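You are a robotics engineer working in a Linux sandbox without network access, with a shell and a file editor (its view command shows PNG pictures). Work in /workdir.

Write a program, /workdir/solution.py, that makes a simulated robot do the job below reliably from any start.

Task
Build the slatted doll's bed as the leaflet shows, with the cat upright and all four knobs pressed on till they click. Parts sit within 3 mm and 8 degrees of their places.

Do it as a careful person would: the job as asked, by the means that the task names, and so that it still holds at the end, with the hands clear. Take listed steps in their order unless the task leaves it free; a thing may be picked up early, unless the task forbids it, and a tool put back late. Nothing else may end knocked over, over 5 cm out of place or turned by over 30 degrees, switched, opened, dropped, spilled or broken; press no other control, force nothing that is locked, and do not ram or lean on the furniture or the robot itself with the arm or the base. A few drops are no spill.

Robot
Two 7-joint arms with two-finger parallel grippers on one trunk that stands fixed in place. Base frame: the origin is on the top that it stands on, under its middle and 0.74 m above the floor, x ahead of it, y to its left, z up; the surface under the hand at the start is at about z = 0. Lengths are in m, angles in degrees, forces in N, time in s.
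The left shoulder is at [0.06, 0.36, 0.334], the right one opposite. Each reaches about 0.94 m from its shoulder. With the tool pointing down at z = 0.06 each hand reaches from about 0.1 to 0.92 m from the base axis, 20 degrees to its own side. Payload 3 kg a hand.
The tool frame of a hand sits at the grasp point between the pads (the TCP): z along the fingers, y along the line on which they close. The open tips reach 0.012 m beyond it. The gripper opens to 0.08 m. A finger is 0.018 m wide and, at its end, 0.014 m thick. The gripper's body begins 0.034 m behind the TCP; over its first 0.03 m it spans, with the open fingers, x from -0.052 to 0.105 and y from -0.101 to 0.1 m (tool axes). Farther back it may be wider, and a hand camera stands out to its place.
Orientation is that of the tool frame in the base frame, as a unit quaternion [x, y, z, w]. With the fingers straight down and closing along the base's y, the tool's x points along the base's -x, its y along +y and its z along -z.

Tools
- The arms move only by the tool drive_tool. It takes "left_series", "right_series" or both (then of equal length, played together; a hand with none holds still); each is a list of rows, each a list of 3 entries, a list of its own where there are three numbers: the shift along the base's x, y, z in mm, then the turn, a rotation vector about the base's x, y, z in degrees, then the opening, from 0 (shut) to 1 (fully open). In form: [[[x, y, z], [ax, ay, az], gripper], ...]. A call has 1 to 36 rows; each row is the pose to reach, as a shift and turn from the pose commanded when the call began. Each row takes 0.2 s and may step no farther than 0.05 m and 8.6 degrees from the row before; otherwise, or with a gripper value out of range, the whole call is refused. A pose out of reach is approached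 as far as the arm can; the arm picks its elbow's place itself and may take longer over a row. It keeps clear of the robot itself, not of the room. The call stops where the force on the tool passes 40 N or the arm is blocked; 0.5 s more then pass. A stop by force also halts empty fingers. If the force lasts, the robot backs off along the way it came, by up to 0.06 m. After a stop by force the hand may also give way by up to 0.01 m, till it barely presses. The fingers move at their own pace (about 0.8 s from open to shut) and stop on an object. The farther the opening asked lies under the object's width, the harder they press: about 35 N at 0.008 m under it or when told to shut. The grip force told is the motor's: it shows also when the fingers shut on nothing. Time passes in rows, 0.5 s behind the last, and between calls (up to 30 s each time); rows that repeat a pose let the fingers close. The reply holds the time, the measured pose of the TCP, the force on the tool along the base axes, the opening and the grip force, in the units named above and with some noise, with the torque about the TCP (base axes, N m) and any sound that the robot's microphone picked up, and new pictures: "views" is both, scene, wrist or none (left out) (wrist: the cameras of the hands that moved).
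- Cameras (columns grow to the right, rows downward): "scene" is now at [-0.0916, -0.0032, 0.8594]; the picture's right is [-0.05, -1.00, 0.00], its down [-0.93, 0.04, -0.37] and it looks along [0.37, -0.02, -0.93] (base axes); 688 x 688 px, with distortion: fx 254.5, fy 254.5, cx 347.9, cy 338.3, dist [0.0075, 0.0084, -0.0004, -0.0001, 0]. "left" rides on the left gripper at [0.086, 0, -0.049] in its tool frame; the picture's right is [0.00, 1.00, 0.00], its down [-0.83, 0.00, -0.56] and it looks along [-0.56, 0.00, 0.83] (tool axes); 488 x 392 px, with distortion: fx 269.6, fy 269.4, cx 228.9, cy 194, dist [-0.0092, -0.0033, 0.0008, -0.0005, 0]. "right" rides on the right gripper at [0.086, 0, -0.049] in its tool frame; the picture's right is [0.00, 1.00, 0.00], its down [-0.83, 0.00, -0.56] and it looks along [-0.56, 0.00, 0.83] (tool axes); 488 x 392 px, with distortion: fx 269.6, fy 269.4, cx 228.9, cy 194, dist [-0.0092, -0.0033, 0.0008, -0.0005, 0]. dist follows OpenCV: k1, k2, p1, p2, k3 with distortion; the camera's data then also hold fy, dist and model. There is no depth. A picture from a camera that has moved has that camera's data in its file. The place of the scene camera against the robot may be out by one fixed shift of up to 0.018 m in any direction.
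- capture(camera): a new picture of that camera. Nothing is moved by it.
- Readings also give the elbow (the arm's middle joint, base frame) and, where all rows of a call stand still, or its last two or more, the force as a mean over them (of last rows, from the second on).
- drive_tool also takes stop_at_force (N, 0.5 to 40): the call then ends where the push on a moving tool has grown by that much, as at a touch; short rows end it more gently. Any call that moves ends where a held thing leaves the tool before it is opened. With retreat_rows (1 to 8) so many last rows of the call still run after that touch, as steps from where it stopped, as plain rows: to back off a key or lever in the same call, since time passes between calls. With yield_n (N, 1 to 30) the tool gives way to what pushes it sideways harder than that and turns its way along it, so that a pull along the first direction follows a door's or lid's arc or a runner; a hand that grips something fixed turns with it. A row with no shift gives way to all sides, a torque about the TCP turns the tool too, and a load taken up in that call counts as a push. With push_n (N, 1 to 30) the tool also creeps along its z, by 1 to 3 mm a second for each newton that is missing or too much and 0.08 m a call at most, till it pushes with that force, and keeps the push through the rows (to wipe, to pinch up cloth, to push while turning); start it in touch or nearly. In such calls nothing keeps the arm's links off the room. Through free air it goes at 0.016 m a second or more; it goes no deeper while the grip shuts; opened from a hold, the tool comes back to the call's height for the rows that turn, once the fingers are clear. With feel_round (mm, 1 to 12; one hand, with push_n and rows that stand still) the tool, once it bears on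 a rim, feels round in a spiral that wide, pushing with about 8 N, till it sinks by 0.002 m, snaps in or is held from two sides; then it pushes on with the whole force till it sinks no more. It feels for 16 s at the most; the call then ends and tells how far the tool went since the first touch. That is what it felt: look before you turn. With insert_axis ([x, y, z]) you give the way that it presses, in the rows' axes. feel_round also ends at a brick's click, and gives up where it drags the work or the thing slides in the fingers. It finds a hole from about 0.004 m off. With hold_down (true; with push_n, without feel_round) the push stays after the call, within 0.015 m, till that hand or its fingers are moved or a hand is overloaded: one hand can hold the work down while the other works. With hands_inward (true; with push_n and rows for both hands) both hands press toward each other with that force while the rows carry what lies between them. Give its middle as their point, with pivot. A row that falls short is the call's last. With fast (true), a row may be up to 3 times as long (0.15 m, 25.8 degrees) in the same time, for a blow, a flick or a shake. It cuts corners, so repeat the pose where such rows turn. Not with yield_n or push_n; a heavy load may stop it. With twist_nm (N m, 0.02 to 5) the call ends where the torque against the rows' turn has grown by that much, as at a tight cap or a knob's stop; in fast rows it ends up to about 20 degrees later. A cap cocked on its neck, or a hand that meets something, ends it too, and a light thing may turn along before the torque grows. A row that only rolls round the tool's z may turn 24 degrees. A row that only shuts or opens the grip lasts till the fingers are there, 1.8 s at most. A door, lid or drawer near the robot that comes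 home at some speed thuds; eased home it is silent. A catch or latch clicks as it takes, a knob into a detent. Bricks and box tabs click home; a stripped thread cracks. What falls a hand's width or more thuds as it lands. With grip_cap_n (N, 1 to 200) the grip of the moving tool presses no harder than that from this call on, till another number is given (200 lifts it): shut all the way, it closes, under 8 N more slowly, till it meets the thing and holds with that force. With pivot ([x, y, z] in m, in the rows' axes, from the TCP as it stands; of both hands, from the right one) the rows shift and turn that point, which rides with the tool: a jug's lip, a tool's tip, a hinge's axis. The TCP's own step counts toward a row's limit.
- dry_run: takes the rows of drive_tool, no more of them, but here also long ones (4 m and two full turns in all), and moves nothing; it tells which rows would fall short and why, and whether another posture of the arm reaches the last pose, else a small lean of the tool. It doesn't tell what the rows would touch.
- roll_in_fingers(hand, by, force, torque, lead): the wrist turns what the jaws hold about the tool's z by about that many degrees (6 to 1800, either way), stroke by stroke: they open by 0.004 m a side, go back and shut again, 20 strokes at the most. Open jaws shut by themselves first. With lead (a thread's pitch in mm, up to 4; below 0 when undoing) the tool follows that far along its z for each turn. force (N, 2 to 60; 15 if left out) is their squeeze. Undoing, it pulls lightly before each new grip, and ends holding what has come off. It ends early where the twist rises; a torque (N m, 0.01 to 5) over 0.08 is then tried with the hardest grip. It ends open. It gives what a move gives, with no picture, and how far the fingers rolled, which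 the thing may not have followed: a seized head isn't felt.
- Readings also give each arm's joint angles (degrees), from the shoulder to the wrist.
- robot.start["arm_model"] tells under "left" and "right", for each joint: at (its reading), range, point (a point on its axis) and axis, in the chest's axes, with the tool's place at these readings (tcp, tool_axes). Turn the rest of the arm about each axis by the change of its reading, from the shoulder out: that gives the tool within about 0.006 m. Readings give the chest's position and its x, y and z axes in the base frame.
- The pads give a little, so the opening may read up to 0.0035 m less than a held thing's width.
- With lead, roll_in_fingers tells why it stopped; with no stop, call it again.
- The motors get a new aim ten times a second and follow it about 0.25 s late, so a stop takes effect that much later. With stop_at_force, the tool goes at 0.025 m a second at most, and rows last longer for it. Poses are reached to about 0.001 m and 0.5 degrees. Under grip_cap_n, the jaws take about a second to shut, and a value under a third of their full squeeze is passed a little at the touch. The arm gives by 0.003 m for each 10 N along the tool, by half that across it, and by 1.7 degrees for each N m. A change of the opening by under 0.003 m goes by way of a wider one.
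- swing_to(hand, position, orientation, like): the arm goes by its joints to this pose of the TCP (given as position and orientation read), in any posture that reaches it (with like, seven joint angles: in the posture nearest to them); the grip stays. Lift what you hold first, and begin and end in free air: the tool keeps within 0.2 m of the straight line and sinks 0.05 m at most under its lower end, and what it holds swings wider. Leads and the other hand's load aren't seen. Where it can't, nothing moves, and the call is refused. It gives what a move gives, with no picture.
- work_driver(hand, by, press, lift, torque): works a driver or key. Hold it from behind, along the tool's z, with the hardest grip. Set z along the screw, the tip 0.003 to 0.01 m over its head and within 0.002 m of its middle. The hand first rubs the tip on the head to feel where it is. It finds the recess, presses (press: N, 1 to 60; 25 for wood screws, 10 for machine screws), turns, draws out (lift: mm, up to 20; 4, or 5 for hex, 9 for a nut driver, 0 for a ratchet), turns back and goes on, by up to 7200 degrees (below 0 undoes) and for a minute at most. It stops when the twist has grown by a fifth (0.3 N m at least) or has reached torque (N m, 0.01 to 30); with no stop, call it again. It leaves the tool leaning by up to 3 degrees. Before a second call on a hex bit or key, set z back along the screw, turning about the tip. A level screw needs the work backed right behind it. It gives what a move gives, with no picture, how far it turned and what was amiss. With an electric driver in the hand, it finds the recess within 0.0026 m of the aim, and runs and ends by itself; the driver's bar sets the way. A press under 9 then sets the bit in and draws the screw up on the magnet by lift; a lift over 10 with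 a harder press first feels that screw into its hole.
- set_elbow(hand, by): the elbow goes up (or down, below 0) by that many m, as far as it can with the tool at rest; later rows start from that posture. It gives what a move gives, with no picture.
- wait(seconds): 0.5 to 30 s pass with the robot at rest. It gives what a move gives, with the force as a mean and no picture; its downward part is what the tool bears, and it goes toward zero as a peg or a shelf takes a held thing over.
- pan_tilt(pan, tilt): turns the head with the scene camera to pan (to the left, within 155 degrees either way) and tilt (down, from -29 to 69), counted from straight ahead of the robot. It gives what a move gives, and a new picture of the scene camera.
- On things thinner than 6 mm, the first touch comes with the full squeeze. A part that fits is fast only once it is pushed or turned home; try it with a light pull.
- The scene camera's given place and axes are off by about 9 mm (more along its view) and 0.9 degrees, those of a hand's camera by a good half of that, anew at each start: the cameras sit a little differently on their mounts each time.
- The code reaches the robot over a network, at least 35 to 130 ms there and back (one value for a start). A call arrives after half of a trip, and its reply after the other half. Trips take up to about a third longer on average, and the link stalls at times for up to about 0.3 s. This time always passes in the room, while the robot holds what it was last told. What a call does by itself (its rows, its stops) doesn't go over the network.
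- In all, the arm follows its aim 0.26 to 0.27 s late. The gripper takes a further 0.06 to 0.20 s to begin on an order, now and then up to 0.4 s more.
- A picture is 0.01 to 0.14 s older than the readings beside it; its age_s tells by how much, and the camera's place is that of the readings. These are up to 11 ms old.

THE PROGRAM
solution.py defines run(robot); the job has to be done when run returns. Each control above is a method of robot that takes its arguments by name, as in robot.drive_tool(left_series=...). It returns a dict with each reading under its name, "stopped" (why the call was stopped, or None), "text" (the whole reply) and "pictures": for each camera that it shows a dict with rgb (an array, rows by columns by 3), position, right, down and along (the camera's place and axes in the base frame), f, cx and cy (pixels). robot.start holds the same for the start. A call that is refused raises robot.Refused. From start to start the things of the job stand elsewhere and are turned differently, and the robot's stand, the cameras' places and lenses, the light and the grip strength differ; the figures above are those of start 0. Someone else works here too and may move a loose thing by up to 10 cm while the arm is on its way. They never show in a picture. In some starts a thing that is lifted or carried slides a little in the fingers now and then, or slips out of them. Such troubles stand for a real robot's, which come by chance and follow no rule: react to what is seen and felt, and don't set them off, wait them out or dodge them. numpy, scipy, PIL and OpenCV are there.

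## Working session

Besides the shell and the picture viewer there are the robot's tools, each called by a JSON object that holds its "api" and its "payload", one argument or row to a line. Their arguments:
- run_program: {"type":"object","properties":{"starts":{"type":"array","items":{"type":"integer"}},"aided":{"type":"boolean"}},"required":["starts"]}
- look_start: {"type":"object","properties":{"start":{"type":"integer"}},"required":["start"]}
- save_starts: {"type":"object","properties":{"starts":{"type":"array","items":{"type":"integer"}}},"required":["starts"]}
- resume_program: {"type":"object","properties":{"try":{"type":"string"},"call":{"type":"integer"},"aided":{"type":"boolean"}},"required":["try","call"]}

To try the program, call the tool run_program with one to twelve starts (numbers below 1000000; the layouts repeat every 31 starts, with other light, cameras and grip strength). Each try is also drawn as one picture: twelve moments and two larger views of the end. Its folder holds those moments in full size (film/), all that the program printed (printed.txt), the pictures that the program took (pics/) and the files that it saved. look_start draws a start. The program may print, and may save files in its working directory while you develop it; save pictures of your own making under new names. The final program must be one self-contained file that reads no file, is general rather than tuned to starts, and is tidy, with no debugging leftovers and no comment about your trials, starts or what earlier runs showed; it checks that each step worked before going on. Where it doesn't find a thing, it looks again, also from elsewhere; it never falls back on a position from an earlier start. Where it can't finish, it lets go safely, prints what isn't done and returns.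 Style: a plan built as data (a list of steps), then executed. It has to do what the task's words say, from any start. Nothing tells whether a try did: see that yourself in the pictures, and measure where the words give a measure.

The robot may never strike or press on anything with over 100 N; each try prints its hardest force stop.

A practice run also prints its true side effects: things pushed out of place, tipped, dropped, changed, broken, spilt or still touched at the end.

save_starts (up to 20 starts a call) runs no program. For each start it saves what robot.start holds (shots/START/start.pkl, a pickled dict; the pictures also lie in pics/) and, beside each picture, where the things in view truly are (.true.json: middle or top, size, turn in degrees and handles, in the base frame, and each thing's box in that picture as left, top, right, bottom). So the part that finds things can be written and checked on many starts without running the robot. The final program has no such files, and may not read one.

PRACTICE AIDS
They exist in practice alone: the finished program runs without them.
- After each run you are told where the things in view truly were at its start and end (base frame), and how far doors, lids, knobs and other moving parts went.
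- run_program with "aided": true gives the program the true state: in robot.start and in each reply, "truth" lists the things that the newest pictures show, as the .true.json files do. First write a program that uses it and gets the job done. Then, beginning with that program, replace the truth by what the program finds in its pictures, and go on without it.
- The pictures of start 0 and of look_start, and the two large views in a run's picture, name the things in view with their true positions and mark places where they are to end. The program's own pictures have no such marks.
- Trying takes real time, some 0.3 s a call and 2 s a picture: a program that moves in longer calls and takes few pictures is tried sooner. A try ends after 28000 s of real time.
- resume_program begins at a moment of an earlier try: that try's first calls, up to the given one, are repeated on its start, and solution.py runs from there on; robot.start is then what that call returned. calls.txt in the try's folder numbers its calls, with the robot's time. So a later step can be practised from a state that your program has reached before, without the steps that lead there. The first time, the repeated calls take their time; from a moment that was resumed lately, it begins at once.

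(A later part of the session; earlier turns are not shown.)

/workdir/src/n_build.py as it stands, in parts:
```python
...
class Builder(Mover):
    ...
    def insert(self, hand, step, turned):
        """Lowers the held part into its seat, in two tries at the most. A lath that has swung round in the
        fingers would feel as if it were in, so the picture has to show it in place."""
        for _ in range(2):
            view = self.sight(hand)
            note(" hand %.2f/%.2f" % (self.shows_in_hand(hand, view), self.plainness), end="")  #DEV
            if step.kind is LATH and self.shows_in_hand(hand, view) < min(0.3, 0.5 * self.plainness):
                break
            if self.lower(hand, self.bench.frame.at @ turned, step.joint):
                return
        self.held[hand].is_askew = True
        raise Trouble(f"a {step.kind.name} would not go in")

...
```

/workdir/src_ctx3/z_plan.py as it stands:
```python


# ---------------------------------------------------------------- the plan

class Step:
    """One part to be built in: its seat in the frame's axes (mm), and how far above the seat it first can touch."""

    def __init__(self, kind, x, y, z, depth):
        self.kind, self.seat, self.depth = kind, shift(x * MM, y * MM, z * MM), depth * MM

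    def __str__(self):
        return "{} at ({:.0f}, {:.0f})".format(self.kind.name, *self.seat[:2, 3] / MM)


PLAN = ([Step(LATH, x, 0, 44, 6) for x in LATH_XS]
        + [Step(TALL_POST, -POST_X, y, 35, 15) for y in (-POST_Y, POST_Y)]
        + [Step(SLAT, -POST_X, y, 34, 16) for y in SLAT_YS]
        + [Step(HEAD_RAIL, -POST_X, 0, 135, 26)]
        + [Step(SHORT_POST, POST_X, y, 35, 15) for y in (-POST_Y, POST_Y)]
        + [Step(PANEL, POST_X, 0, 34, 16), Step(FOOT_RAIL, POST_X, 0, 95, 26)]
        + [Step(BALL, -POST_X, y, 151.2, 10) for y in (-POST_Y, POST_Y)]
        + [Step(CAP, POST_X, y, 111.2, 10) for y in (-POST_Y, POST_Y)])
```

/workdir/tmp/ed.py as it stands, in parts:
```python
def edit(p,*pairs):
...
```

```bash
cd /workdir && cat src/j_bench.py src/l_eyes.py src/z_plan.py
```

```text
# ---------------------------------------------------------------- what is known of the work top

KIT = {PANEL: 1, TALL_POST: 2, SLAT: 4, HEAD_RAIL: 1, LATH: 5, FOOT_RAIL: 1, SHORT_POST: 2, CAP: 2, BALL: 2}
UNSEEN = box((-400, -2000, 0), (1200, 2000, 150)) + box((500, -2000, 0), (1200, 2000, 290))


def is_within(point, region):
    return bool(((region[0] < point[:2]) & (point[:2] < region[1])).all())


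class Thing:
    """A thing at a pose. One that stands in a socket of the holder can't be turned much against it. A loose part
    is free once it is known not to get shut in. A held one has an origin, and is askew if it sits badly in the hand."""

    def __init__(self, kind, at, in_holder=False):
        self.kind, self.at, self.in_holder = kind, at, in_holder
        self.is_free, self.is_askew, self.origin = False, False, None

    def followed(self, views, blockers, reach):
        """Its pose as the pictures show it, if it is still about where it was, and how well they bear that out."""
        can_turn = self.kind is PANEL or not self.in_holder
        return follow(views, self.kind, self.at, blockers, reach, 4.0 * can_turn, EXPECTED)

    @property
    def boxes(self):
        return self.kind.shape.boxes.moved(self.at)

    @property
    def middle(self):
        return apply(self.at, self.kind.shape.middle)


class Bench:
    """The frame with the parts built into it (posed in its axes), the loose parts, those that are missed, and all
    else on the table: clutter, which may yet turn out to be a part, and what is foreign to the job."""

    def __init__(self):
        self.frame, self.holder, self.holder_home, self.leaflets = None, None, None, []
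        self.built, self.loose, self.missed, self.clutter, self.foreign = [], [], [], Boxes(), UNSEEN

    def things(self):
        return [thing for thing in [self.frame, self.holder] + self.leaflets + self.loose + self.built if thing]

    def known(self, *left_out):
        def boxes(things):
            return joined(thing.boxes for thing in things if thing and thing not in left_out)

        standing = boxes([self.frame, self.holder] + self.leaflets + self.loose)
        return standing + boxes(self.built).moved(self.frame.at) if self.frame else standing

    def obstacles(self, *left_out):
        return self.known(*left_out) + self.clutter + self.foreign

    def riders(self, thing):
        """A thing and the parts that go along when it is slid."""
        stuck = self.built if thing is self.frame else [part for part in self.loose if part.in_holder and thing is self.holder]
        return [thing] + stuck

    def slid(self, thing, offset):
        """The bench as it would be with a thing slid over the table."""
        def then(other):
            return Thing(other.kind, shift(*offset) @ other.at, other.in_holder) if other in self.riders(thing) else other

        bench = copy.copy(self)
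        bench.frame, bench.holder, bench.loose = then(self.frame), then(self.holder), [then(part) for part in self.loose]
        return bench

    def parts(self, kind):
        return [part for part in self.loose if part.kind is kind]

    def open_seats(self, step):
        return [seat for seat in step.seats if all(part.at is not seat for part in self.built)]

    def lacking(self, kind):
        return KIT[kind] - sum(part.kind is kind for part in self.built + self.loose)

    def is_complete(self):
        return not any(self.lacking(kind) for kind in KIT)

    def miss(self, part):
        self.loose.remove(part)
        self.missed.append(part)

    def find_holder(self, views):
        """The holder is taken the way round in which its sockets hold the most."""
        def filled(at):
            return sum(paint_share(views, kind, at @ socket, Boxes())[0] for kind in SOCKETS for socket in SOCKETS[kind])

        guesses = sum(proposals(views, HOLDER, HOLDER.rests[0], WHOLE_TABLE, self.known(), 3), [])
        if guesses:
            at = max(guesses, key=filled)
            content = joined(kind.shape.boxes.moved(at @ socket) for kind in SOCKETS for socket in SOCKETS[kind])
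            at, score = follow(views, HOLDER, at, self.known() + content, 0.012, 5.0)
            print('holder', round(score, 2), round(filled(at), 1)) if VERBOSE else 0  #DEV
            self.holder = Thing(HOLDER, at) if score > 0.3 else None
            self.holder_home = apply(at, HOLDER.shape.middle)

    def find_in_holder(self, views):
        expected = [Thing(kind, self.holder.at @ socket, True) for kind in SOCKETS for socket in SOCKETS[kind] if self.holder]
        for part in expected:
            others = self.known() + joined(other.boxes for other in expected if other is not part)
            if self.lacking(part.kind) and all(np.linalg.norm(part.middle - o.middle) > 0.02 for o in self.loose):
                at, score = part.followed(views, others, 0.003)
                print(part.kind.name, round(score, 2), (at - part.at)[:2, 3] * 1e3) if VERBOSE else 0  #DEV
                if score > LIKELY:
                    self.loose.append(Thing(part.kind, at, True))

    def find_loose(self, views, kind, region=WHOLE_TABLE):
        """Adds the parts of a kind that are lacking, as far as the pictures show them."""
        if self.lacking(kind):
            found = find(views, kind, self.known() + self.foreign, region, self.lacking(kind))
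            print(kind.name, [(round(float(s), 2), round(a[2, 2])) for s, a in found]) if VERBOSE else 0  #DEV
            self.loose += [Thing(kind, at) for _, at in found]

    def find_fallen(self, views, kind, region):
        """The same from pictures taken all round a region, in which parts may also lie on other things."""
        while self.lacking(kind):
            blockers = self.known() + self.foreign
            found = find(views, kind, blockers, region, least=0.0)
            found += [part.followed(views, blockers, 0.004)[::-1] for part in self.missed if part.kind is kind
                      and is_within(part.middle, region) and gaps(kind.shape.cores.moved(part.at), blockers).min() > -0.003]
            if all(score < 0.7 for score, _ in found):
                same_paint = self.known(*(thing for thing in self.things() if thing.kind.paint != kind.paint))
                found.append(find_tumbled(views, kind, blockers, same_paint, region))
            score, at = max(found, key=lambda item: item[0])
            note("  fallen", kind.name, np.round([s for s, _ in found], 2), "" if at is None else (apply(at, kind.shape.middle).round(3), at[2, :3].round(2)))  #DEV
            if score < LIKELY:
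                return
            self.loose.append(Thing(kind, at))

    def update(self, views, region):
        """Brings up to date what these pictures show of a region. Parts that are no longer there are missed."""
        for thing in filter(None, [self.frame, self.holder] + self.loose):
            others = self.known(thing)
            painted, shown = paint_share(views, thing.kind, thing.at, others)
            if shown < 1.5 or not is_within(thing.middle, region):
                continue
            at, score = thing.followed(views, others, 0.004)
            if score > LIKELY:
                change = at @ inverse(thing.at)
                for rider in self.riders(thing) if thing is self.holder else [thing]:
                    rider.at = change @ rider.at
            elif thing.kind not in KIT:
                note("  moved", thing.kind.name, round(score, 2))  #DEV
                self.find_again(views, thing, region)
            elif score < 0.3 and painted < 0.5 and thing in self.loose:
                note("  gone", thing.kind.name, round(score, 2), thing.middle.round(3))  #DEV
                self.miss(thing)
        self.find_in_holder(views)

    def find_again(self, views, thing, region):
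        """Finds the frame or the holder after it was moved, taking it that it wasn't turned end for end."""
        others = joined(other.boxes for other in self.leaflets + self.loose if not other.in_holder)
        for _, at in find(views, thing.kind, others, region, least=0.3):
            thing.at = at if (at[:2, 0] @ thing.at[:2, 0]) > 0 else at @ turn("z", 180)
            if thing is self.holder:
                self.loose = [part for part in self.loose if not part.in_holder]

    def sort_clutter(self):
        """Forgets the clutter that has turned out to be a part. Once all parts are known, the rest is foreign."""
        self.clutter = self.clutter[gaps(self.clutter, joined(part.boxes for part in self.loose)) > 0]
        if self.is_complete():
            self.clutter, self.foreign, self.missed = Boxes(), self.foreign + self.clutter, []

    def take_stock(self, views):
        self.leaflets, self.foreign = [Thing(LEAFLET, at) for at in find_leaflets(views)], Boxes()
        self.find_holder(views)
        self.find_in_holder(views)
        for kind in KIT:
            self.find_loose(views, kind)
        parts = joined(part.boxes for part in self.loose + [self.frame])
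        self.leaflets = [leaflet for leaflet in self.leaflets if gaps(leaflet.boxes, parts).min() > -0.01]
        self.clutter = find_clutter(views, self.known())
        self.sort_clutter()


# ---------------------------------------------------------------- moving about and looking

SURVEY = {"left": ((0.37, 0.1, 0, 15), (0.37, 0.4, 0, 15), (0.37, 0.7, 0, 15),
                   (0.28, 0.85, 180, 22), (0.28, 0.55, 180, 22), (0.28, 0.25, 180, 22)),
          "right": ((0.37, -0.5, 0, 15), (0.37, -0.2, 0, 15),
                    (0.28, -0.05, 180, 22), (0.28, -0.35, 180, 22), (0.28, -0.62, 180, 22))}


class Mover:
    """Takes the arms about among what is known, one at a time, and looks at things."""

    def __init__(self, robot):
        self.rig, self.bench = Rig(robot), Bench()
        self.held, self.random = dict.fromkeys(HANDS), np.random.default_rng(0)

    def load(self, hand):
        return self.held[hand].boxes if self.held[hand] else Boxes()

    def arm(self, hand):
        other = OTHER[hand]
        return Arm(hand, self.bench.obstacles(), self.rig.boxes(other) + self.load(other).moved(self.rig.tool(other)),
                   self.rig.width(hand), self.load(hand))

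    def lone_arm(self, hand):
        """The arm as it will stand once the other is parked."""
        return Arm(hand, self.bench.obstacles(), parked_boxes(OTHER[hand]), self.rig.width(hand), self.load(hand))

    def is_parked(self, hand):
        return np.abs(self.rig.joints(hand) - PARKED).max() < 8

    def travel(self, hand, joints, tool=None):
        """Goes to a posture on a free way; where the robot refuses one way, on another."""
        rig, refusals = self.rig, 0
        tool = tool_pose(hand, joints) if tool is None else tool
        for _ in range(14):
            way = self.arm(hand).way(rig.joints(hand), joints, self.random, refusals % 2) if refusals < 4 else None
            if way is None:
                break
            try:
                if all(rig.swing(hand, posture) for posture in way[:-1]):
                    rig.swing(hand, joints, tool)
            except Refusal:
                note(" refused", end="")  #DEV
                refusals += 1
            distance, angle = apart(rig.tool(hand), tool)
            if distance < 0.006 and angle < 2:
                return
        raise Trouble(f"there is no free way for the {hand} arm")

    def park(self, hand):
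        if not self.is_parked(hand):
            self.travel(hand, PARKED)

    def look(self, hand, target, distance, azimuths, lean=15.0):
        """A picture of a point from about such a place, or from the next best that the arm gets to; or None."""
        arm, options = self.lone_arm(hand), []
        for azimuth, turned, leaned, farther in itertools.product(
                np.atleast_1d(azimuths), (0, 25, -25, 50, -50), (0, 12, -12, 25, -25), (0, 0.05, 0.11)):
            tool = camera_pose(target, distance + farther, azimuth + turned, lean + leaned)
            options.append((abs(turned) / 15 + abs(leaned) / 10 + farther / 0.03, tool))
        costs, tools = (np.array(values) for values in zip(*options))
        free = (np.minimum(*arm.hand_room(tools)) > 0.018) & (from_shoulder(OTHER[hand], tools) > CROWDED)
        blockers = arm.foreign + PEDESTALS + self.bench.known()[gaps(self.bench.known(), Boxes(shift(*target), (0, 0, 0))) > 0.004]
        ranked = []
        for cost, tool in sorted(zip(costs[free], tools[free]), key=lambda item: item[0]):
            if len(ranked) >= 4 and cost > sorted(item[0] for item in ranked)[1]:
                break
            joints, effort = arm.posture(tool, limit=7.0)
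            if joints is not None and not hidden(np.array([target]), (tool @ MOUNT)[:3, 3], blockers)[0]:
                ranked.append((cost + effort + np.abs(joints - self.rig.joints(hand)).max() / 90, joints))
        for _, joints in sorted(ranked, key=lambda item: item[0])[:4]:
            try:
                self.park(OTHER[hand])
                self.travel(hand, joints)
                return self.rig.view(hand)
            except Dropped:
                raise
            except Trouble as trouble:
                note("  look:", trouble)  #DEV
                continue
        return None

    def look_round(self, hand, target, distance, azimuths, lean):
        """Pictures of a point from these sides: by this hand, or by the other where it can't get there."""
        views = {azimuth: self.look(hand, target, distance, azimuth, lean) for azimuth in azimuths}
        views = [view or self.look(OTHER[hand], target, distance, azimuth, lean) for azimuth, view in views.items()]
        return [view for view in views if view]

    def look_over(self):
        """Pictures of the whole table."""
        views = [self.look(hand, (x, y, 0), 0.42 / np.cos(np.radians(lean)), azimuth, lean)
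                 for hand in HANDS for x, y, azimuth, lean in SURVEY[hand]]
        return [view for view in views if view]

    def survey(self):
        """Looks the whole table over, calibrates both cameras on the frame, and takes stock of the parts."""
        rig, bench = self.rig, self.bench
        for hand in HANDS:
            rig.slide(hand, (0, 0, max(0.001, 0.37 - rig.tool(hand)[2, 3])), 0.04)
        views = self.look_over()
        found = find(views, FRAME, Boxes(), least=0.2)
        if not found:
            raise Trouble("the frame is nowhere to be seen")
        frame = calibrate(views, found[0][1], Boxes())[0]
        middle = apply(frame, (0, 0, FRAME_TOP * MM))
        close = [self.look(hand, middle, distance, azimuth, lean) for hand in HANDS[::-1]
                 for azimuth, distance, lean in ((0, 0.25, 12), (90, 0.21, 28), (180, 0.25, 12), (270, 0.21, 28))]
        views += [view for view in close if view]
        frame = calibrate(views, frame, Boxes())[0]
        frame = max((track_frame(views[-6:], at, Boxes()) for at in (frame, frame @ turn("z", 180))),
                    key=lambda found: found[1])[0]
        frame, agreement = calibrate(views, frame, Boxes())
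        note("calibrated", round(agreement, 2), sum(view is not None for view in close), rig.reading["t"])  #DEV
        bench.frame = Thing(FRAME, frame)
        bench.take_stock(views)
        if not bench.is_complete():
            note("lacking", {k.name: bench.lacking(k) for k in KIT if bench.lacking(k)})  #DEV
            self.review(HANDS[0], bench.frame.middle)

    def inspect(self, hand, point, distance):
        """Looks at the surroundings of a point from all sides, and brings what is known of them up to date."""
        bench, target = self.bench, np.append(np.clip(point[:2], *WHOLE_TABLE), 0.025)
        views = (self.look_round(hand, target, distance, (180, 0), 15.0)
                 + self.look_round(hand, target, 0.85 * distance, (-45, 45, 135, -135), 35.0))
        region = np.clip(target[:2] + np.array([[-0.75], [0.75]]) * distance, *WHOLE_TABLE)
        bench.update(views, region)
        for kind in KIT if views else ():
            bench.find_fallen(views, kind, region)
        bench.sort_clutter()

    def review(self, hand, point):
        """Inspects a place. While parts are lacking it looks again: over the whole table, then closely where parts
        were missed, at the frame and the holder, and at what it took for clutter."""
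        bench = self.bench
        self.inspect(hand, point, 0.32)
        if not bench.is_complete():
            note("  whole table")  #DEV
            views = self.look_over()
            bench.update(views, WHOLE_TABLE)
            for kind in KIT:
                bench.find_loose(views, kind)
            bench.sort_clutter()
        patches = sorted(bench.clutter.where[:, :3, 3], key=lambda patch: np.linalg.norm(patch - point))[:3]
        for spot in [thing.middle for thing in bench.missed[-2:] + [bench.frame, bench.holder] if thing] + patches:
            if not bench.is_complete():
                self.inspect(hand, spot, 0.26)


# ---------------------------------------------------------------- the plan

class Step:
    """A step of the leaflet: parts of one kind, their seats in the frame's axes (given in mm), and how they go in."""

    def __init__(self, name, kind, xs, ys, z, joint):
        self.name, self.kind, self.joint = name, kind, joint
        self.seats = [shift(x * MM, y * MM, z * MM) for x in xs for y in ys]


HEAD, FOOT, MIDDLE, SIDES = [-POST_X], [POST_X], [0], [-POST_Y, POST_Y]
PLAN = [
    Step("lay the laths in the frame", LATH, LATH_XS, MIDDLE, 44, Joint(6, 12, 0.7)),
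    Step("stand the tall posts at the head", TALL_POST, HEAD, SIDES, 35, Joint(15, 11, 6)),
    Step("stand the slats between them", SLAT, HEAD, SLAT_YS, 34, Joint(16, 11, 6)),
    Step("put the head rail on", HEAD_RAIL, HEAD, MIDDLE, 135, Joint(26, 14, 1)),
    Step("stand the short posts at the foot", SHORT_POST, FOOT, SIDES, 35, Joint(15, 11, 6)),
    Step("stand the cat panel between them", PANEL, FOOT, MIDDLE, 34, Joint(16, 11, 3)),
    Step("put the foot rail on", FOOT_RAIL, FOOT, MIDDLE, 95, Joint(26, 14, 1)),
    Step("press the ball knobs on at the head", BALL, HEAD, SIDES, 151.2, Joint(10, 7.5, 6.5, clicks=True)),
    Step("press the flat knobs on at the foot", CAP, FOOT, SIDES, 111.2, Joint(10, 7.5, 6.5, clicks=True)),
]


def run(robot):
    builder = Builder(robot)
    try:
        builder.survey()
        dump(builder)  #DEV
        for number in range(len(PLAN)):
            builder.carry_out(PLAN[number:])
    except Trouble as trouble:
        print(f"Stopped: {trouble}.")
    finally:
        builder.stand_clear()
    left = [step.name for step in PLAN if builder.bench.open_seats(step)]
    left += ["press a knob on again"] * bool(builder.to_press)
    print("Not done: " + "; ".join(left) + "." if left else "The bed is built.")
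```

```bash
cd /workdir && cat src/k_grasp.py src/m_route.py
```

```text
# ---------------------------------------------------------------- choosing grips

HOLDS = {LATH: ((0, 0), (0, 2)), SLAT: ((0, 0), (0, 1)), PANEL: ((0, 0), (0, 2)), TALL_POST: ((1, 0),),
         SHORT_POST: ((1, 0),), HEAD_RAIL: ((0, 0), (0, 2)), FOOT_RAIL: ((0, 0), (0, 2)), BALL: ((1, 0),), CAP: ((0, 0),)}
ROUND_CONTACT = {BALL: box((-13, -2, 19), (13, 2, 23)), CAP: box((-12, -2, 0), (12, 2, 14.2))}
STEEPEST_LEAN = 66.0
FINGER_GAPS = (0.008, 0.005, 0.003, 0.0017)


class Grips:
    """Ways to hold a part: the tool's poses in its axes, the widths between the pads, and how poor each hold is."""

    def __init__(self, tools, widths, costs):
        self.tools, self.widths, self.costs = np.reshape(tools, (-1, 4, 4)), np.atleast_1d(widths), np.atleast_1d(costs)

    def __add__(self, other):
        return Grips(*(np.concatenate([getattr(self, name), getattr(other, name)]) for name in ("tools", "widths", "costs")))


def face_grips(kind, piece, axis):
    """The grips that close on one piece of a part along one of its axes."""
    contact = ROUND_CONTACT.get(kind, kind.shape.boxes[piece])
    middle, half, plane = contact.where[0, :3, 3], contact.half[0], [k for k in range(3) if k != axis]
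    lines = []
    for k in range(3):
        step = np.clip(half[k] / 6, 0.0015, 0.008)
        count = int((half[k] + 0.006) / step) if k in plane else 0
        lines.append(np.arange(-count, count + 1) * step)
    spots = np.stack(np.meshgrid(*lines), -1).reshape(-1, 3)
    closing, first = np.eye(3)[axis], -np.eye(3)[plane[1]]
    tools, overlaps, offsets = [], [], []
    for spin in axes_about(axis, np.radians(np.arange(0, 360, 15))):
        axes = spin @ np.array([np.cross(closing, first), closing, first]).T
        pad = (PAD - PAD_MIDDLE) @ axes.T
        touch = np.clip((half[plane] - np.abs(spots[:, None, plane] + pad[:, plane])) / MM + 0.5, 0, 1).prod(2)
        tools += [pose(middle + spot - axes @ PAD_MIDDLE, axes) for spot in spots]
        overlaps.append(touch.sum(1))
        offsets.append(np.linalg.norm(touch @ pad, axis=1) / np.maximum(touch.sum(1), 1))
    tools, overlap, offset = np.array(tools), np.concatenate(overlaps), np.concatenate(offsets)
    share = overlap / overlap.max()
    keep = share > 0.36
    keep[keep] = gaps(PALM.moved(tools[keep]), kind.shape.boxes, 0.004).reshape(-1, len(PALM)).min(1) > 0.002
    aside = np.linalg.norm((tools[:, :3, 3] + tools[:, :3, :3] @ PAD_MIDDLE)[:, :2], axis=1)
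    costs = 5 * (1 - share) ** 2 + 40 * np.maximum(0, 0.52 - share) + (offset / 0.008) ** 2 + aside / 0.01 + 2.0 * (axis != 0)
    return Grips(tools[keep], np.full(keep.sum(), 2 * half[axis]), costs[keep])


@functools.cache
def grips_of(kind):
    faces = [face_grips(kind, piece, axis) for piece, axis in HOLDS[kind]]
    return sum(faces[1:], faces[0])


@functools.cache
def rough_grips_of(kind):
    """The same, and for bars the grips across two edges: good enough to carry a part to a better place."""
    grips, shape = grips_of(kind), kind.shape
    if kind.alike == ROUND or kind is PANEL:
        return grips
    faces = face_grips(kind, *HOLDS[kind][0])
    pads = faces.tools[:, :3, 3] + faces.tools[:, :3, :3] @ PAD_MIDDLE - shape.middle
    centred = np.linalg.norm(np.delete(pads, shape.long_axis, 1), axis=1) < 0.004
    for cant in (-45, -28, 28, 45):
        tools = shape.rolled(cant) @ faces.tools[centred]
        grips += Grips(tools, np.ptp(shape.corners @ tools[:, :3, 1].T, axis=0) - 0.001, faces.costs[centred] + 4)
    return grips


def press_grips(part):
    """Poses, in a lying part's axes, at which the shut fingertips bear on its top."""
    body = part.boxes[part.boxes.half.prod(1).argmax()]
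    top = np.append(body.where[0, :2, 3], apply(part.at, part.kind.shape.corners)[:, 2].max())
    tools, costs = [], []
    for yaw, lean, roll in itertools.product(range(0, 360, 15), (0, 15, -15, 30, -30, 45), (0, 12, -12, 24, -24)):
        axes = turn("z", yaw) @ turn("y", lean) @ turn("x", roll) @ DOWN
        tips = apply(axes, CORNERS * [0.009, 0.0145, 0] + [0, 0, 0.012])
        tools.append(inverse(part.at) @ shift(*top - tips[tips[:, 2] < tips[:, 2].min() + 1e-4].mean(0)) @ axes)
        costs.append(2.0 * (lean != 0) + 2.0 * (roll != 0))
    return Grips(tools, np.zeros(len(tools)), costs)


class Stance:
    """How an arm meets a part at a pose: the tool's pose, the grip, the part's width and how much wider it is
    for being canted, the jaws' opening, and the posture above."""

    def __init__(self, hand, at, tool, grip, width, excess, opening, above, rise):
        self.hand, self.at, self.tool, self.grip, self.width = hand, at, tool, grip, width
        self.excess, self.opening, self.above, self.rise = excess, opening, above, rise


class Site:
    """A pose at which one arm is to take up or set down a part, and what each grip costs there.

    The costs start as low guesses, one for each grip, each turn that leaves the part alike and each cant: an angle
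    by which the closing pads roll a lying part about its length. They are made exact as they come into question.
    """

    def __init__(self, arm, kind, at, grips, least_rise, ease, banned=(), cants=(0,)):
        self.arm, self.kind, self.grips, self.least_rise, self.ease = arm, kind, grips, least_rise, ease
        rolls = np.array([kind.shape.rolled(cant) for cant in cants] * kind.alike)
        self.turns = np.array([at @ turn("z", 360 * k / kind.alike) for k in range(kind.alike) for _ in cants])
        self.tools = self.turns @ rolls @ grips.tools[:, None]
        cants = np.radians(np.abs(np.tile(cants, kind.alike)))
        self.excess = grips.widths[:, None] * (0.8 * np.sin(cants) + np.cos(cants) - 1)
        self.top = apply(at, kind.shape.corners)[:, 2].max()
        self.costs = np.full(self.tools.shape[:2], np.inf)
        self.openings, self.stances = np.zeros(self.costs.shape), {}
        lean = np.degrees(np.arccos(np.clip(-self.tools[..., 2, 2], -1, 1)))
        slope = np.abs(self.tools[..., 2, :3])
        lowest = self.tools[..., 2, 3] - slope @ [0.009, 0.02, 0.012] - slope[..., 1] * grips.widths[:, None] / 2
        usable = (lean < STEEPEST_LEAN) & (slope[..., 1] < 0.6) & (lowest > 0.0012)
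        usable &= from_shoulder(arm.hand, self.tools) > LEAST_REACH
        extra = ((lean / 25) ** 2 + 12 * slope[..., 1] + (cants / 0.17) ** 2
                 + np.maximum(0, CROWDED - from_shoulder(OTHER[arm.hand], self.tools)) / 0.015)
        self.family = np.full(self.costs.shape, -1)
        keys = np.concatenate([self.tools[usable][:, :3, 1:3].reshape(-1, 6) * 20, self.tools[usable][:, :3, 3] / 0.06
                               - apply(at, kind.shape.middle) / 0.06], 1)
        self.family[usable] = np.unique(keys.round().astype(int), axis=0, return_inverse=True)[1].ravel()
        self.efforts = np.full(self.family.max() + 1, np.inf)
        for k in range(len(self.efforts)):
            members = self.family == k
            tool = self.tools[members][(grips.costs[:, None] + 0 * lean)[members].argmin()]
            if not any(distance < 0.05 and angle < 8 for distance, angle in (apart(tool, other) for other in banned)):
                self.efforts[k] = strain(postures(arm.hand, tool, 6.0)).min(initial=np.inf)
                self.costs[members] = self.efforts[k] + extra[members]

    def rises(self, tools):
        return np.maximum(self.least_rise, self.top + 0.03 - tools[..., 2, 3])

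    def check_room(self, cells):
        """Finds the widest opening that is free on the way down, for several grips at once."""
        tools, widths = self.tools[cells], self.grips.widths[cells[0]] + self.excess[cells]
        sweep = np.repeat(tools[:, None], 4, 1)
        sweep[..., 2, 3] += self.rises(tools)[:, None] * [0, 0.2, 0.55, 1]
        around = self.arm.things[self.arm.things.where[:, 2, 3] > -0.1]

        def room(boxes, others, poses=sweep):
            return gaps(boxes.moved(poses), others, 0.013).reshape(len(poses), -1).min(1)

        free = np.minimum(room(PALM + WRIST.grown(0.005), self.arm.things) - 0.002,
                          room(PALM + WRIST, self.arm.body) - BODY_MARGIN + 0.004)
        best = np.full(len(tools), -1.0)
        for gap, width in itertools.product(FINGER_GAPS, np.unique(widths)):
            some = (widths == width) & (free > 0) & (best < min(gap, self.ease)) & (width + 2 * gap <= 0.08)
            if some.any():
                fingers = finger_boxes(width + 2 * gap)
                least = np.minimum(np.minimum(room(fingers, around + self.arm.body, sweep[some]), gap), free[some])
                better = np.nonzero(some)[0][least > best[some]]
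                self.openings[cells[0][better], cells[1][better]] = width + 2 * gap
                best[some] = np.maximum(best[some], least)
        self.costs[cells] += np.where(best > 0.2 * self.ease, 4 * np.maximum(0, 1 - best / self.ease) ** 2, np.inf)

    def check_arm(self, cell):
        """Finds the arm's postures for one grip. Their strain counts for the grips that are much the same, too."""
        tool, rise, family = self.tools[cell], float(self.rises(self.tools[cell])), self.family[cell]
        joints = self.arm.posture(tool, limit=22.0)[0]
        column = None if joints is None else self.arm.column(tool, joints, (0, 0, rise))
        more = np.inf if column is None else max(0, strain(np.array(column)).max() - self.efforts[family])
        self.costs[self.family == family] += more
        self.efforts[family] += more
        if column is not None:
            self.stances[cell] = Stance(self.arm.hand, self.turns[cell[1]], tool, self.grips.tools[cell[0]],
                                        self.grips.widths[cell[0]], self.excess[cell], self.openings[cell], column[-1], rise)


def best_stances(sites, limit=30.0, extra=0.0):
    """The cost of the best grip that serves at all these sites, and its stance at each; or no stances."""
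    grips = sites[0].grips
    while True:
        totals = grips.costs + extra + sum(site.costs.min(1) for site in sites)
        order = np.argsort(totals)[:min(40, (totals < limit).sum())]
        if not len(order):
            return np.inf, None
        cells = [(int(order[0]), int(site.costs[order[0]].argmin())) for site in sites]
        rough = next((site for site, cell in zip(sites, cells) if not site.openings[cell]), None)
        unsure = next(((site, cell) for site, cell in zip(sites, cells) if cell not in site.stances), None)
        if rough:
            turns = rough.costs[order].argmin(1)
            new = rough.openings[order, turns] == 0
            rough.check_room((order[new], turns[new]))
        elif unsure:
            unsure[0].check_arm(unsure[1])
        else:
            return float(totals[order[0]]), [site.stances[cell] for site, cell in zip(sites, cells)]


# ---------------------------------------------------------------- which part goes where next, and by which hand

HOVER = 0.014
AT_REST, IN_SEAT = 0.004, 0.0015
COST_LIMIT = 40.0
CANTS = (0, -4, 4, -8, 8)
DRAGS = {FRAME: (0.03, 0.06, 0.1, 0.15), HOLDER: (0.02, 0.03, 0.041)}
PART_DRAGS = (0.012, 0.025, 0.05, 0.08, 0.12, 0.17)
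HOLDER_LEEWAY = 0.042


class Move:
    """A part's way in one hand: from a stance at it to a stance at a seat, or at a resting place on the table.
    Without a target it is only taken up, and where it goes is planned afterwards."""

    def __init__(self, cost, part, source, target=None, seat=None, place=None):
        self.cost, self.part, self.source, self.target, self.seat, self.place = cost, part, source, target, seat, place


class Drag:
    """A thing's slide over the table: by a grip on a part that is stuck in it, or with the fingertips on its top."""

    def __init__(self, cost, thing, offset, handle, stance):
        self.cost, self.thing, self.offset, self.handle, self.stance = cost, thing, offset, handle, stance


def cost_of(move):
    return move.cost if move else COST_LIMIT + 20


def relay_cost(part):
    """What it counts against a way that the part is put down on it. The panel hardly stands on its edge."""
    return 25.0 if part.kind is PANEL else 5.0


class Router:
    """Plans moves on the bench as it is at one moment, each for one arm while the other is parked."""

    def __init__(self, bench, banned):
        self.bench, self.banned, self.sites = bench, banned, {}

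    def after(self, steps, *kept):
        """The router for the bench as it will be once these steps are done, but for some parts kept loose."""
        bench, kinds = copy.copy(self.bench), [step.kind for step in steps]
        bench.built = bench.built + [Thing(step.kind, seat) for step in steps for seat in self.bench.open_seats(step)]
        bench.loose = [part for part in bench.loose if part.kind not in kinds or part in kept]
        return Router(bench, self.banned)

    def site(self, key, hand, kind, at, rise, ease, left_out, grips, cants=(0,)):
        if (key, hand, grips) not in self.sites:
            arm = Arm(hand, self.bench.obstacles(*left_out), parked_boxes(OTHER[hand]))
            self.sites[key, hand, grips] = Site(arm, kind, at, grips or grips_of(kind), rise, ease, self.banned[hand], cants)
        return self.sites[key, hand, grips]

    def at_rest(self, hand, part, *left_out, grips=None):
        can_roll = (part in self.bench.loose and grips is None and part.kind.alike < ROUND and part.kind is not PANEL
                    and abs(part.at[2, part.kind.shape.long_axis]) < 0.9)
        return self.site(part, hand, part.kind, part.at, 0.04, AT_REST, (part,) + left_out, grips, CANTS if can_roll else (0,))

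    def at_seat(self, hand, step, seat, grips=None):
        there = [part for part in self.bench.built if part.at is seat]
        return self.site(id(seat), hand, step.kind, self.bench.frame.at @ seat, step.joint.depth + HOVER, IN_SEAT, there, grips)

    def at_built(self, hand, part):
        return self.site(part, hand, part.kind, self.bench.frame.at @ part.at, 0.04, IN_SEAT, [part], None)

    def hold_on(self, part):
        """The best stance for a grip on a part that is built in, or None."""
        found = [best_stances([self.at_built(hand, part)], COST_LIMIT) for hand in HANDS]
        stances = min(found, key=lambda item: item[0])[1]
        return stances and stances[0]

    def can_take(self, part):
        return any(best_stances([self.at_rest(hand, part)], COST_LIMIT / 2)[1] for hand in HANDS)

    def straight(self, step, part, seats, *left_out):
        """The cheapest move that takes a part straight to one of these seats, or None."""
        best = None
        for hand, seat in itertools.product(HANDS, seats):
            cost, stances = best_stances([self.at_rest(hand, part, *left_out), self.at_seat(hand, step, seat)],
                                         min(COST_LIMIT, cost_of(best)))
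            best = Move(cost, part, *stances, seat) if stances else best
        return best

    def resting_places(self, part, most=10):
        """For each way a part can rest, poses on the table that have much room round them and lie well for both
        arms. The best come first."""
        kind, places = part.kind, []
        grid = np.array([shift(x, y) for x in np.arange(0.14, 0.58, 0.025) for y in np.arange(-0.6, 0.75, 0.025)])
        around = self.bench.obstacles(part) + MAST + PEDESTALS
        tall = around[around.where[:, 2, 3] + around.half[:, 2] > 0.035].grown(0.025)
        for number, rest in enumerate(kind.rests):
            centred, found, kept = shift(*-apply(rest, kind.shape.middle)[:2]) @ rest, [], []
            for yaw in range(0, 360 // kind.alike if abs(rest[2, 2]) > 0.9 else 360, 45):
                poses = grid @ turn("z", yaw) @ centred
                room = gaps(kind.shape.boxes.moved(poses), around + tall, 0.05).reshape(len(poses), -1).min(1)
                costs = np.linalg.norm(grid[:, :2, 3] - [0.36, 0], axis=1) - 10 * room + 0.25 * number
                found += list(zip(costs[room > 0.015], poses[room > 0.015]))
            for cost, at in sorted(found, key=lambda item: item[0]):
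                if all(distance > 0.1 or angle > 30 for distance, angle in (apart(at, other) for _, other in kept)):
                    kept.append((cost, at))
                    if len(kept) == most:
                        break
            places += kept
        return [Thing(kind, at) for _, at in sorted(places, key=lambda item: item[0])]

    def relay(self, step, part, later):
        """The cheapest move of a part to a resting place from which, by that later router, it gets to a seat."""
        hands = [hand for hand in HANDS if best_stances([self.at_rest(hand, part)], COST_LIMIT)[1]]
        moves = []
        for place in self.resting_places(part) if hands else ():
            for hand in hands:
                cost, stances = best_stances([self.at_rest(hand, part), self.at_rest(hand, place, part)], COST_LIMIT)
                onward = stances and later.straight(step, place, self.bench.open_seats(step), part)
                moves += [Move(cost + onward.cost, part, *stances, place=place)] if onward else []
            if len(moves) >= 4:
                break
        return min(moves, key=cost_of, default=None)

    def pluck(self, part):
        """The cheapest move that gets a part up from where it is at all, or None."""
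        found = [best_stances([self.at_rest(hand, part, grips=rough_grips_of(part.kind))], COST_LIMIT) for hand in HANDS]
        return min((Move(cost, part, *stances) for cost, stances in found if stances), key=cost_of, default=None)

    def prospect(self, step, part):
        """What it would cost to get a part into one of a step's seats, straight or by way of the table."""
        seats = self.bench.open_seats(step)
        taking, seating = (min(best_stances([site], COST_LIMIT)[0] for site in sites) for sites in (
            [self.at_rest(hand, part) for hand in HANDS], [self.at_seat(hand, step, seat) for hand in HANDS for seat in seats]))
        if taking + seating > COST_LIMIT:
            return np.inf
        return min(cost_of(self.straight(step, part, seats)), taking + seating + 5 + relay_cost(part))

    def handles(self, thing):
        """What a thing can be dragged by, as (cost, part, stance), the cheapest first."""
        bench, found = self.bench, []
        for hand in HANDS:
            if thing is bench.frame:
                sites = [(part, self.at_built(hand, part)) for part in bench.built if part.kind is LATH]
            elif thing is bench.holder:
                sites = [(part, self.at_rest(hand, part)) for part in bench.loose if part.in_holder and part.kind is not PANEL]
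            else:
                sites = [(thing, self.at_rest(hand, thing, grips=press_grips(thing)))] if thing.middle[2] < 0.012 else []
            for part, site in sites:
                cost, stances = best_stances([site], COST_LIMIT / 2)
                found += [(cost + 3 * (part.kind is SLAT), part, stances[0])] if stances else []
        return sorted(found, key=lambda item: item[0])

    def drags(self, thing):
        """The drags of a thing, the shortest first, on which it and the arm keep clear of all else."""
        bench, handles = self.bench, self.handles(thing)
        riders = bench.riders(thing)
        others, load = bench.obstacles(*riders), bench.known(*(other for other in bench.things() if other not in riders))
        around = others + MAST + PEDESTALS
        least = min(gaps(load, around).min() - 0.001, 0.004)
        for distance, angle in itertools.product(DRAGS.get(thing.kind, PART_DRAGS) if handles else (), range(0, 360, 20)):
            offset = apply(turn("z", angle), (distance, 0, 0))
            way = np.array([shift(*offset * share) for share in np.linspace(0, 1, int(distance / 0.01) + 2)])
            is_too_far = thing.kind is HOLDER and np.linalg.norm(thing.middle + offset - bench.holder_home) > HOLDER_LEEWAY
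            if is_too_far or gaps(load.moved(way), around).min() < least:
                continue
            options = []
            for cost, handle, stance in handles:
                arm = Arm(stance.hand, others, parked_boxes(OTHER[stance.hand]), stance.opening)
                things, body = arm.hand_room(way @ stance.tool)
                joints = arm.posture(stance.tool, stance.above, 40.0)[0]
                if (things.min() > min(things[0] - 0.001, 0.004) and body.min() > min(body[0] - 0.001, BODY_MARGIN)
                        and joints is not None and arm.column(stance.tool, joints, offset)):
                    lever = stance.tool[:3, 3] - thing.middle
                    cost += abs(np.cross(lever, unit(offset))[2]) / 0.01 + 2 * abs(stance.tool[:3, 0] @ unit(offset))
                    options.append(Drag(cost, thing, offset, handle, stance))
            if options:
                yield min(options, key=cost_of)

    def best_drag(self, steps, part, things):
        """The drag of one of these things that best opens a part's way into a seat of the last of the steps."""
        now, best = self.after(steps[:-1], part).prospect(steps[-1], part), None
        for drag in itertools.chain(*(self.drags(thing) for thing in things if thing)):
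            bench = self.bench.slid(drag.thing, drag.offset)
            there = bench.loose[self.bench.loose.index(part)]
            then = Router(bench, self.banned).after(steps[:-1], there).prospect(steps[-1], there)
            drag.cost = then + drag.cost / 4 + 30 * np.linalg.norm(drag.offset)
            best = drag if then < now - 5 and drag.cost < cost_of(best) else best
            if cost_of(best) < 12:
                break
        return best

    def rescue(self, steps):
        """A move or a drag for the sake of a part for a later one of these steps, which would be shut in by then."""
        bench = self.bench
        for number, step in list(enumerate(steps))[1:]:
            for part in (part for part in bench.parts(step.kind) if not part.is_free):
                later, move = self.after(steps[:number]), None
                if part.kind is PANEL and part.in_holder:
                    if later.prospect(step, part) > COST_LIMIT / 2:
                        move = self.best_drag(steps[:number + 1], part, [bench.holder])
                elif gaps(part.boxes, bench.frame.boxes, 0.2).min() < 0.13 and not later.can_take(part):
                    move = self.relay(step, part, later)
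                    if not move:
                        continue
                if move:
                    return move
                part.is_free = True
        return None

    def way_out(self, step):
        """For a step that has no next move: a drag, or else a part taken up anyhow to be put in a better place."""
        bench, parts = self.bench, self.bench.parts(step.kind)
        if not any(best_stances([self.at_seat(hand, step, seat)], COST_LIMIT / 2)[1]
                   for hand in HANDS for seat in bench.open_seats(step)):
            return self.best_drag([step], min(parts, key=lambda part: cost_of(self.pluck(part))), [bench.frame])
        move = min(map(self.pluck, parts), key=cost_of)
        for part in parts if cost_of(move) > COST_LIMIT / 2 else ():
            things = [bench.holder] if part.in_holder else [part, bench.holder]
            move = min(move, self.best_drag([step], part, things + [bench.frame]), key=cost_of)
        return move

    def next_move(self, step):
        """The next move for a step. Parts and seats that would be harder to get at later on come first."""
        parts, seats, full = self.bench.parts(step.kind), self.bench.open_seats(step), self.after([step])
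        moves = [move for move in (self.straight(step, part, seats) for part in parts) if move]
        if len(seats) > 1 and moves:
            part = min(moves, key=lambda move: 1.2 * move.cost - cost_of(full.straight(step, move.part, seats))).part
            moves = [move for move in (self.straight(step, part, [seat]) for seat in seats) if move]
            moves = [min(moves, key=lambda move: move.cost - 0.8 * min(
                [COST_LIMIT] + [best_stances([full.at_seat(hand, step, move.seat)])[0] for hand in HANDS]))]
        if not moves or moves[0].cost > COST_LIMIT / 2:
            for part in [move.part for move in moves] or parts:
                move = self.relay(step, part, self)
                moves += [Move(move.cost + relay_cost(part), part, move.source, move.target, place=move.place)] if move else []
        return min(moves, key=cost_of, default=None)

    def onward(self, hand, held, width, step):
        """The move for a part that is in the hand: to a seat of this step, if there is one, or else back into the
        holder or to the table."""
        grips, moves = Grips(inverse(held.at), width, 0.0), []
        for seat in self.bench.open_seats(step) if step else ():
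            cost, stances = best_stances([self.at_seat(hand, step, seat, grips)], COST_LIMIT)
            moves += [Move(cost, held, None, stances[0], seat)] if stances else []
        if not moves and held.origin.in_holder and (held.kind is PANEL or not held.is_askew):
            cost, stances = best_stances([self.at_rest(hand, held.origin, grips=grips)], COST_LIMIT)
            moves += [Move(cost, held, None, stances[0], place=held.origin)] if stances else []
        for place in () if moves else self.resting_places(held):
            rolls = [place.at @ held.kind.shape.rolled(cant) for cant in (0, -28, 28, -45, 45)]
            at = min(rolls, key=lambda at: round(abs((at @ grips.tools[0])[2, 1]), 1))
            release = Thing(held.kind, shift(z=-rest_height(held.kind, at)) @ at)
            cost, stances = best_stances([self.at_rest(hand, release, grips=grips)], COST_LIMIT)
            moves += [Move(cost + len(moves) / 2, held, None, stances[0], place=place)] if stances else []
        return min(moves, key=cost_of, default=None)
```

```bash
cd /workdir && python - <<'E'
import sys
sys.path.insert(0,'tmp')
from ed import edit
edit('n_build.py',("< min(0.3, 0.5 * self.plainness)","< min(0.42, 0.6 * self.plainness)"))
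E
./build.sh dev tmp/r1.py; cat tmp/g3.py; cat tmp/m6.py; cat tmp/k1.py; cat tmp/r1.py; cat tmp/dev_log.py
```

```text
2504 solution.py
from g1 import *
def flip(st): return '!' if abs(st.above[4])>105 else ''
for s in map(int,sys.argv[1:]):
    B=bench(s); ban={h:[] for h in HANDS}; t=time.time(); line=''
    for k,step in enumerate(PLAN):
        line+=' |'; n=0
        while B.open_seats(step):
            R=Router(B,ban); m=R.rescue(PLAN[k:]); tag='S:' if m else ''
            m=m or R.next_move(step) or R.way_out(step); n+=1
            if isinstance(m,Drag) and n<=12:
                line+=' %sDRAG[%s %s by %s %s lean%d c%.0f]'%(tag,m.thing.kind.name,(m.offset[:2]*1e3).round(),m.handle.kind.name,m.stance.hand[0],lean(m.stance),m.cost); B=B.slid(m.thing,m.offset); continue
            if m and m.target is None:
                B.loose.remove(m.part); st=m.source; held=Thing(m.part.kind,inverse(st.grip)); tag='PLUCK(w%.0f)'%(st.width*1e3)
                m2=Router(B,ban).onward(st.hand,held,st.width,None); B.loose.append(m.part)
                m=m2 and Move(m.cost+m2.cost,m.part,st,m2.target,place=m2.place)
            if m is None or n>12:
                ps=B.parts(step.kind); seats=B.open_seats(step)
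                line+=' X(%s pick%d seat%d)'%(ps and ps[0].middle[:2].round(2).tolist(),any(R.can_take(p) for p in ps),any(best_stances([R.at_seat(h,step,x)])[1] is not None for h in HANDS for x in seats))
                if ps: B.loose.remove(ps[0])
                B.built.append(Thing(step.kind,seats[0])); continue
            B.loose.remove(m.part)
            if m.seat is None: B.loose.append(m.place); tag=(tag or 'R:')+m.part.kind.name[:4]+':'
            else: B.built.append(Thing(step.kind,m.seat))
            l=(lean(m.source),lean(m.target))
            line+=' %s%s%.0f'%(tag,m.source.hand[0],m.cost)+('/%d,%d'%l if max(l)>31 else '')+('c' if abs(m.source.tool[2,1])>.04 else '')+flip(m.source)+flip(m.target)
    print(s,line,'t',round(time.time()-t),flush=True)
from g1 import *
from lg import rundir
def benchrun(run,s):
    d=pickle.load(open(rundir(run,s)+'/stock.pkl','rb')); B=Bench(); B.foreign=Boxes(); B.frame=Thing(FRAME,d['frame']); B.holder=Thing(HOLDER,d['holder'])
    B.leaflets=[Thing(LEAFLET,a) for a in d['leaflets']]; B.loose=[Thing(K[n],a) for n,a in d['loose']]; B.clutter=Boxes(*d['clutter']); B.holder_home=B.holder.middle
    for p in B.loose: p.in_holder=p.kind in SOCKETS
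    return B
if __name__=='__main__':
  for s,off in ((30,(0,0,0)),(3109,(.015,-.026,0))):
    B=benchrun(29,s); B=B.slid(B.holder,np.array(off)); R=Router(B,{h:[] for h in HANDS}).after(PLAN[:5]); p=R.bench.parts(PANEL)[0]
    c,st=best_stances([R.at_rest('right',p),R.at_seat('right',PLAN[5],PLAN[5].seats[0])],40)
    print(s,c,[(x.above.round(),lean(x)) for x in st])
    load=PANEL.shape.boxes.moved(inverse(st[0].grip))
    A=Arm('right',R.bench.obstacles(p),parked_boxes('left'),.006,load)
    for x in st:
        L=A.ladder(x.above); print(' room',round(A.room(x.above)*1e3,1),[(tool_pose('right',q)[:3,3].round(2).tolist(),q.round().tolist()) for q in L[::3]+L[-1:]],len(L))
    t=time.time(); w=A.way(st[0].above,st[1].above,np.random.default_rng(0)); print(w and len(w),time.time()-t)
from vis import *
import time
exec(open('/workdir/src/z_plan.py').read())
K={k.name:k for k in KIT}
def state(run,s):
    d=pickle.load(open(rundir(run,s)+'/stock.pkl','rb')); B=Bench(); B.frame=Thing(FRAME,d['frame']); B.holder=Thing(HOLDER,d['holder']); B.foreign=Boxes()
    B.leaflets=[Thing(LEAFLET,a) for a in d['leaflets']]; B.loose=[Thing(K[n],a) for n,a in d['loose']]; B.clutter=Boxes(*d['clutter'])
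    C=cams(); V=getviews((run,s),C)
    for h in HANDS: C[h].mount_error,C[h].tints=d['cams'][h]
    return B,V
def near(B,kind,xy): return min(B.parts(kind),key=lambda p:np.linalg.norm(p.middle[:2]-xy))
if __name__=='__main__':
    B,V=state(28,1)
    for v in V[:0]:
        if 120<v.r['t']<215: print(v.call,v.name,v.r['t'],v.camera[:3,3].round(2),v.camera[:3,2].round(2))
    B.loose.remove(near(B,LATH,(.175,-.034)))
    W=[v for v in V if 146<v.r['t']<180][:6]
    import vis; vis.VERBOSE=2
    reg=np.array([.322,-.004])+np.array([[-.25],[.25]])
    same=B.known(*(t for t in B.things() if t.kind.paint!='pale'))
    t=time.time(); P,m=painted_points(W,'pale',reg,B.known(),same); print(len(P),time.time()-t)
    print(streaks(P,m,.147),time.time()-t)
    sc,at=find_tumbled(W,LATH,B.known(),same,reg); print(sc,at,time.time()-t)
    sheet([draw(v,[(LATH.shape,at,B.known())],size=420) for v in W],3)


np.set_printoptions(suppress=True, linewidth=200)
def dump(b):
    import pickle
    B = b.bench
    pickle.dump(dict(frame=B.frame.at, holder=B.holder and B.holder.at, leaflets=[l.at for l in B.leaflets], loose=[(p.kind.name, p.at) for p in B.loose], clutter=((B.clutter+B.foreign).where, (B.clutter+B.foreign).half), cams={h: (c.mount_error, c.tints) for h, c in b.rig.cameras.items()}), open('stock.pkl', 'wb'))


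# ---- dev logging
import pickle as _pickle, time as _time
class _Log:
    def __init__(self, robot):
        self._r = robot; self.start = robot.start; self.Refused = robot.Refused
        self._f = open('log.pkl', 'wb'); self._n = 0
        _pickle.dump(('start', {}, robot.start), self._f); self._f.flush()
    def __getattr__(self, name):
        fn = getattr(self._r, name)
        def call(**kw):
            try:
                out = fn(**kw)
            except self.Refused as e:
                _pickle.dump((name, kw, {'refused': str(e)}), self._f); self._f.flush()
                raise
            self._n += 1
            _pickle.dump((name, kw, out), self._f); self._f.flush()
            return out
        return call
_run = run
def run(robot):
    return _run(_Log(robot))
```

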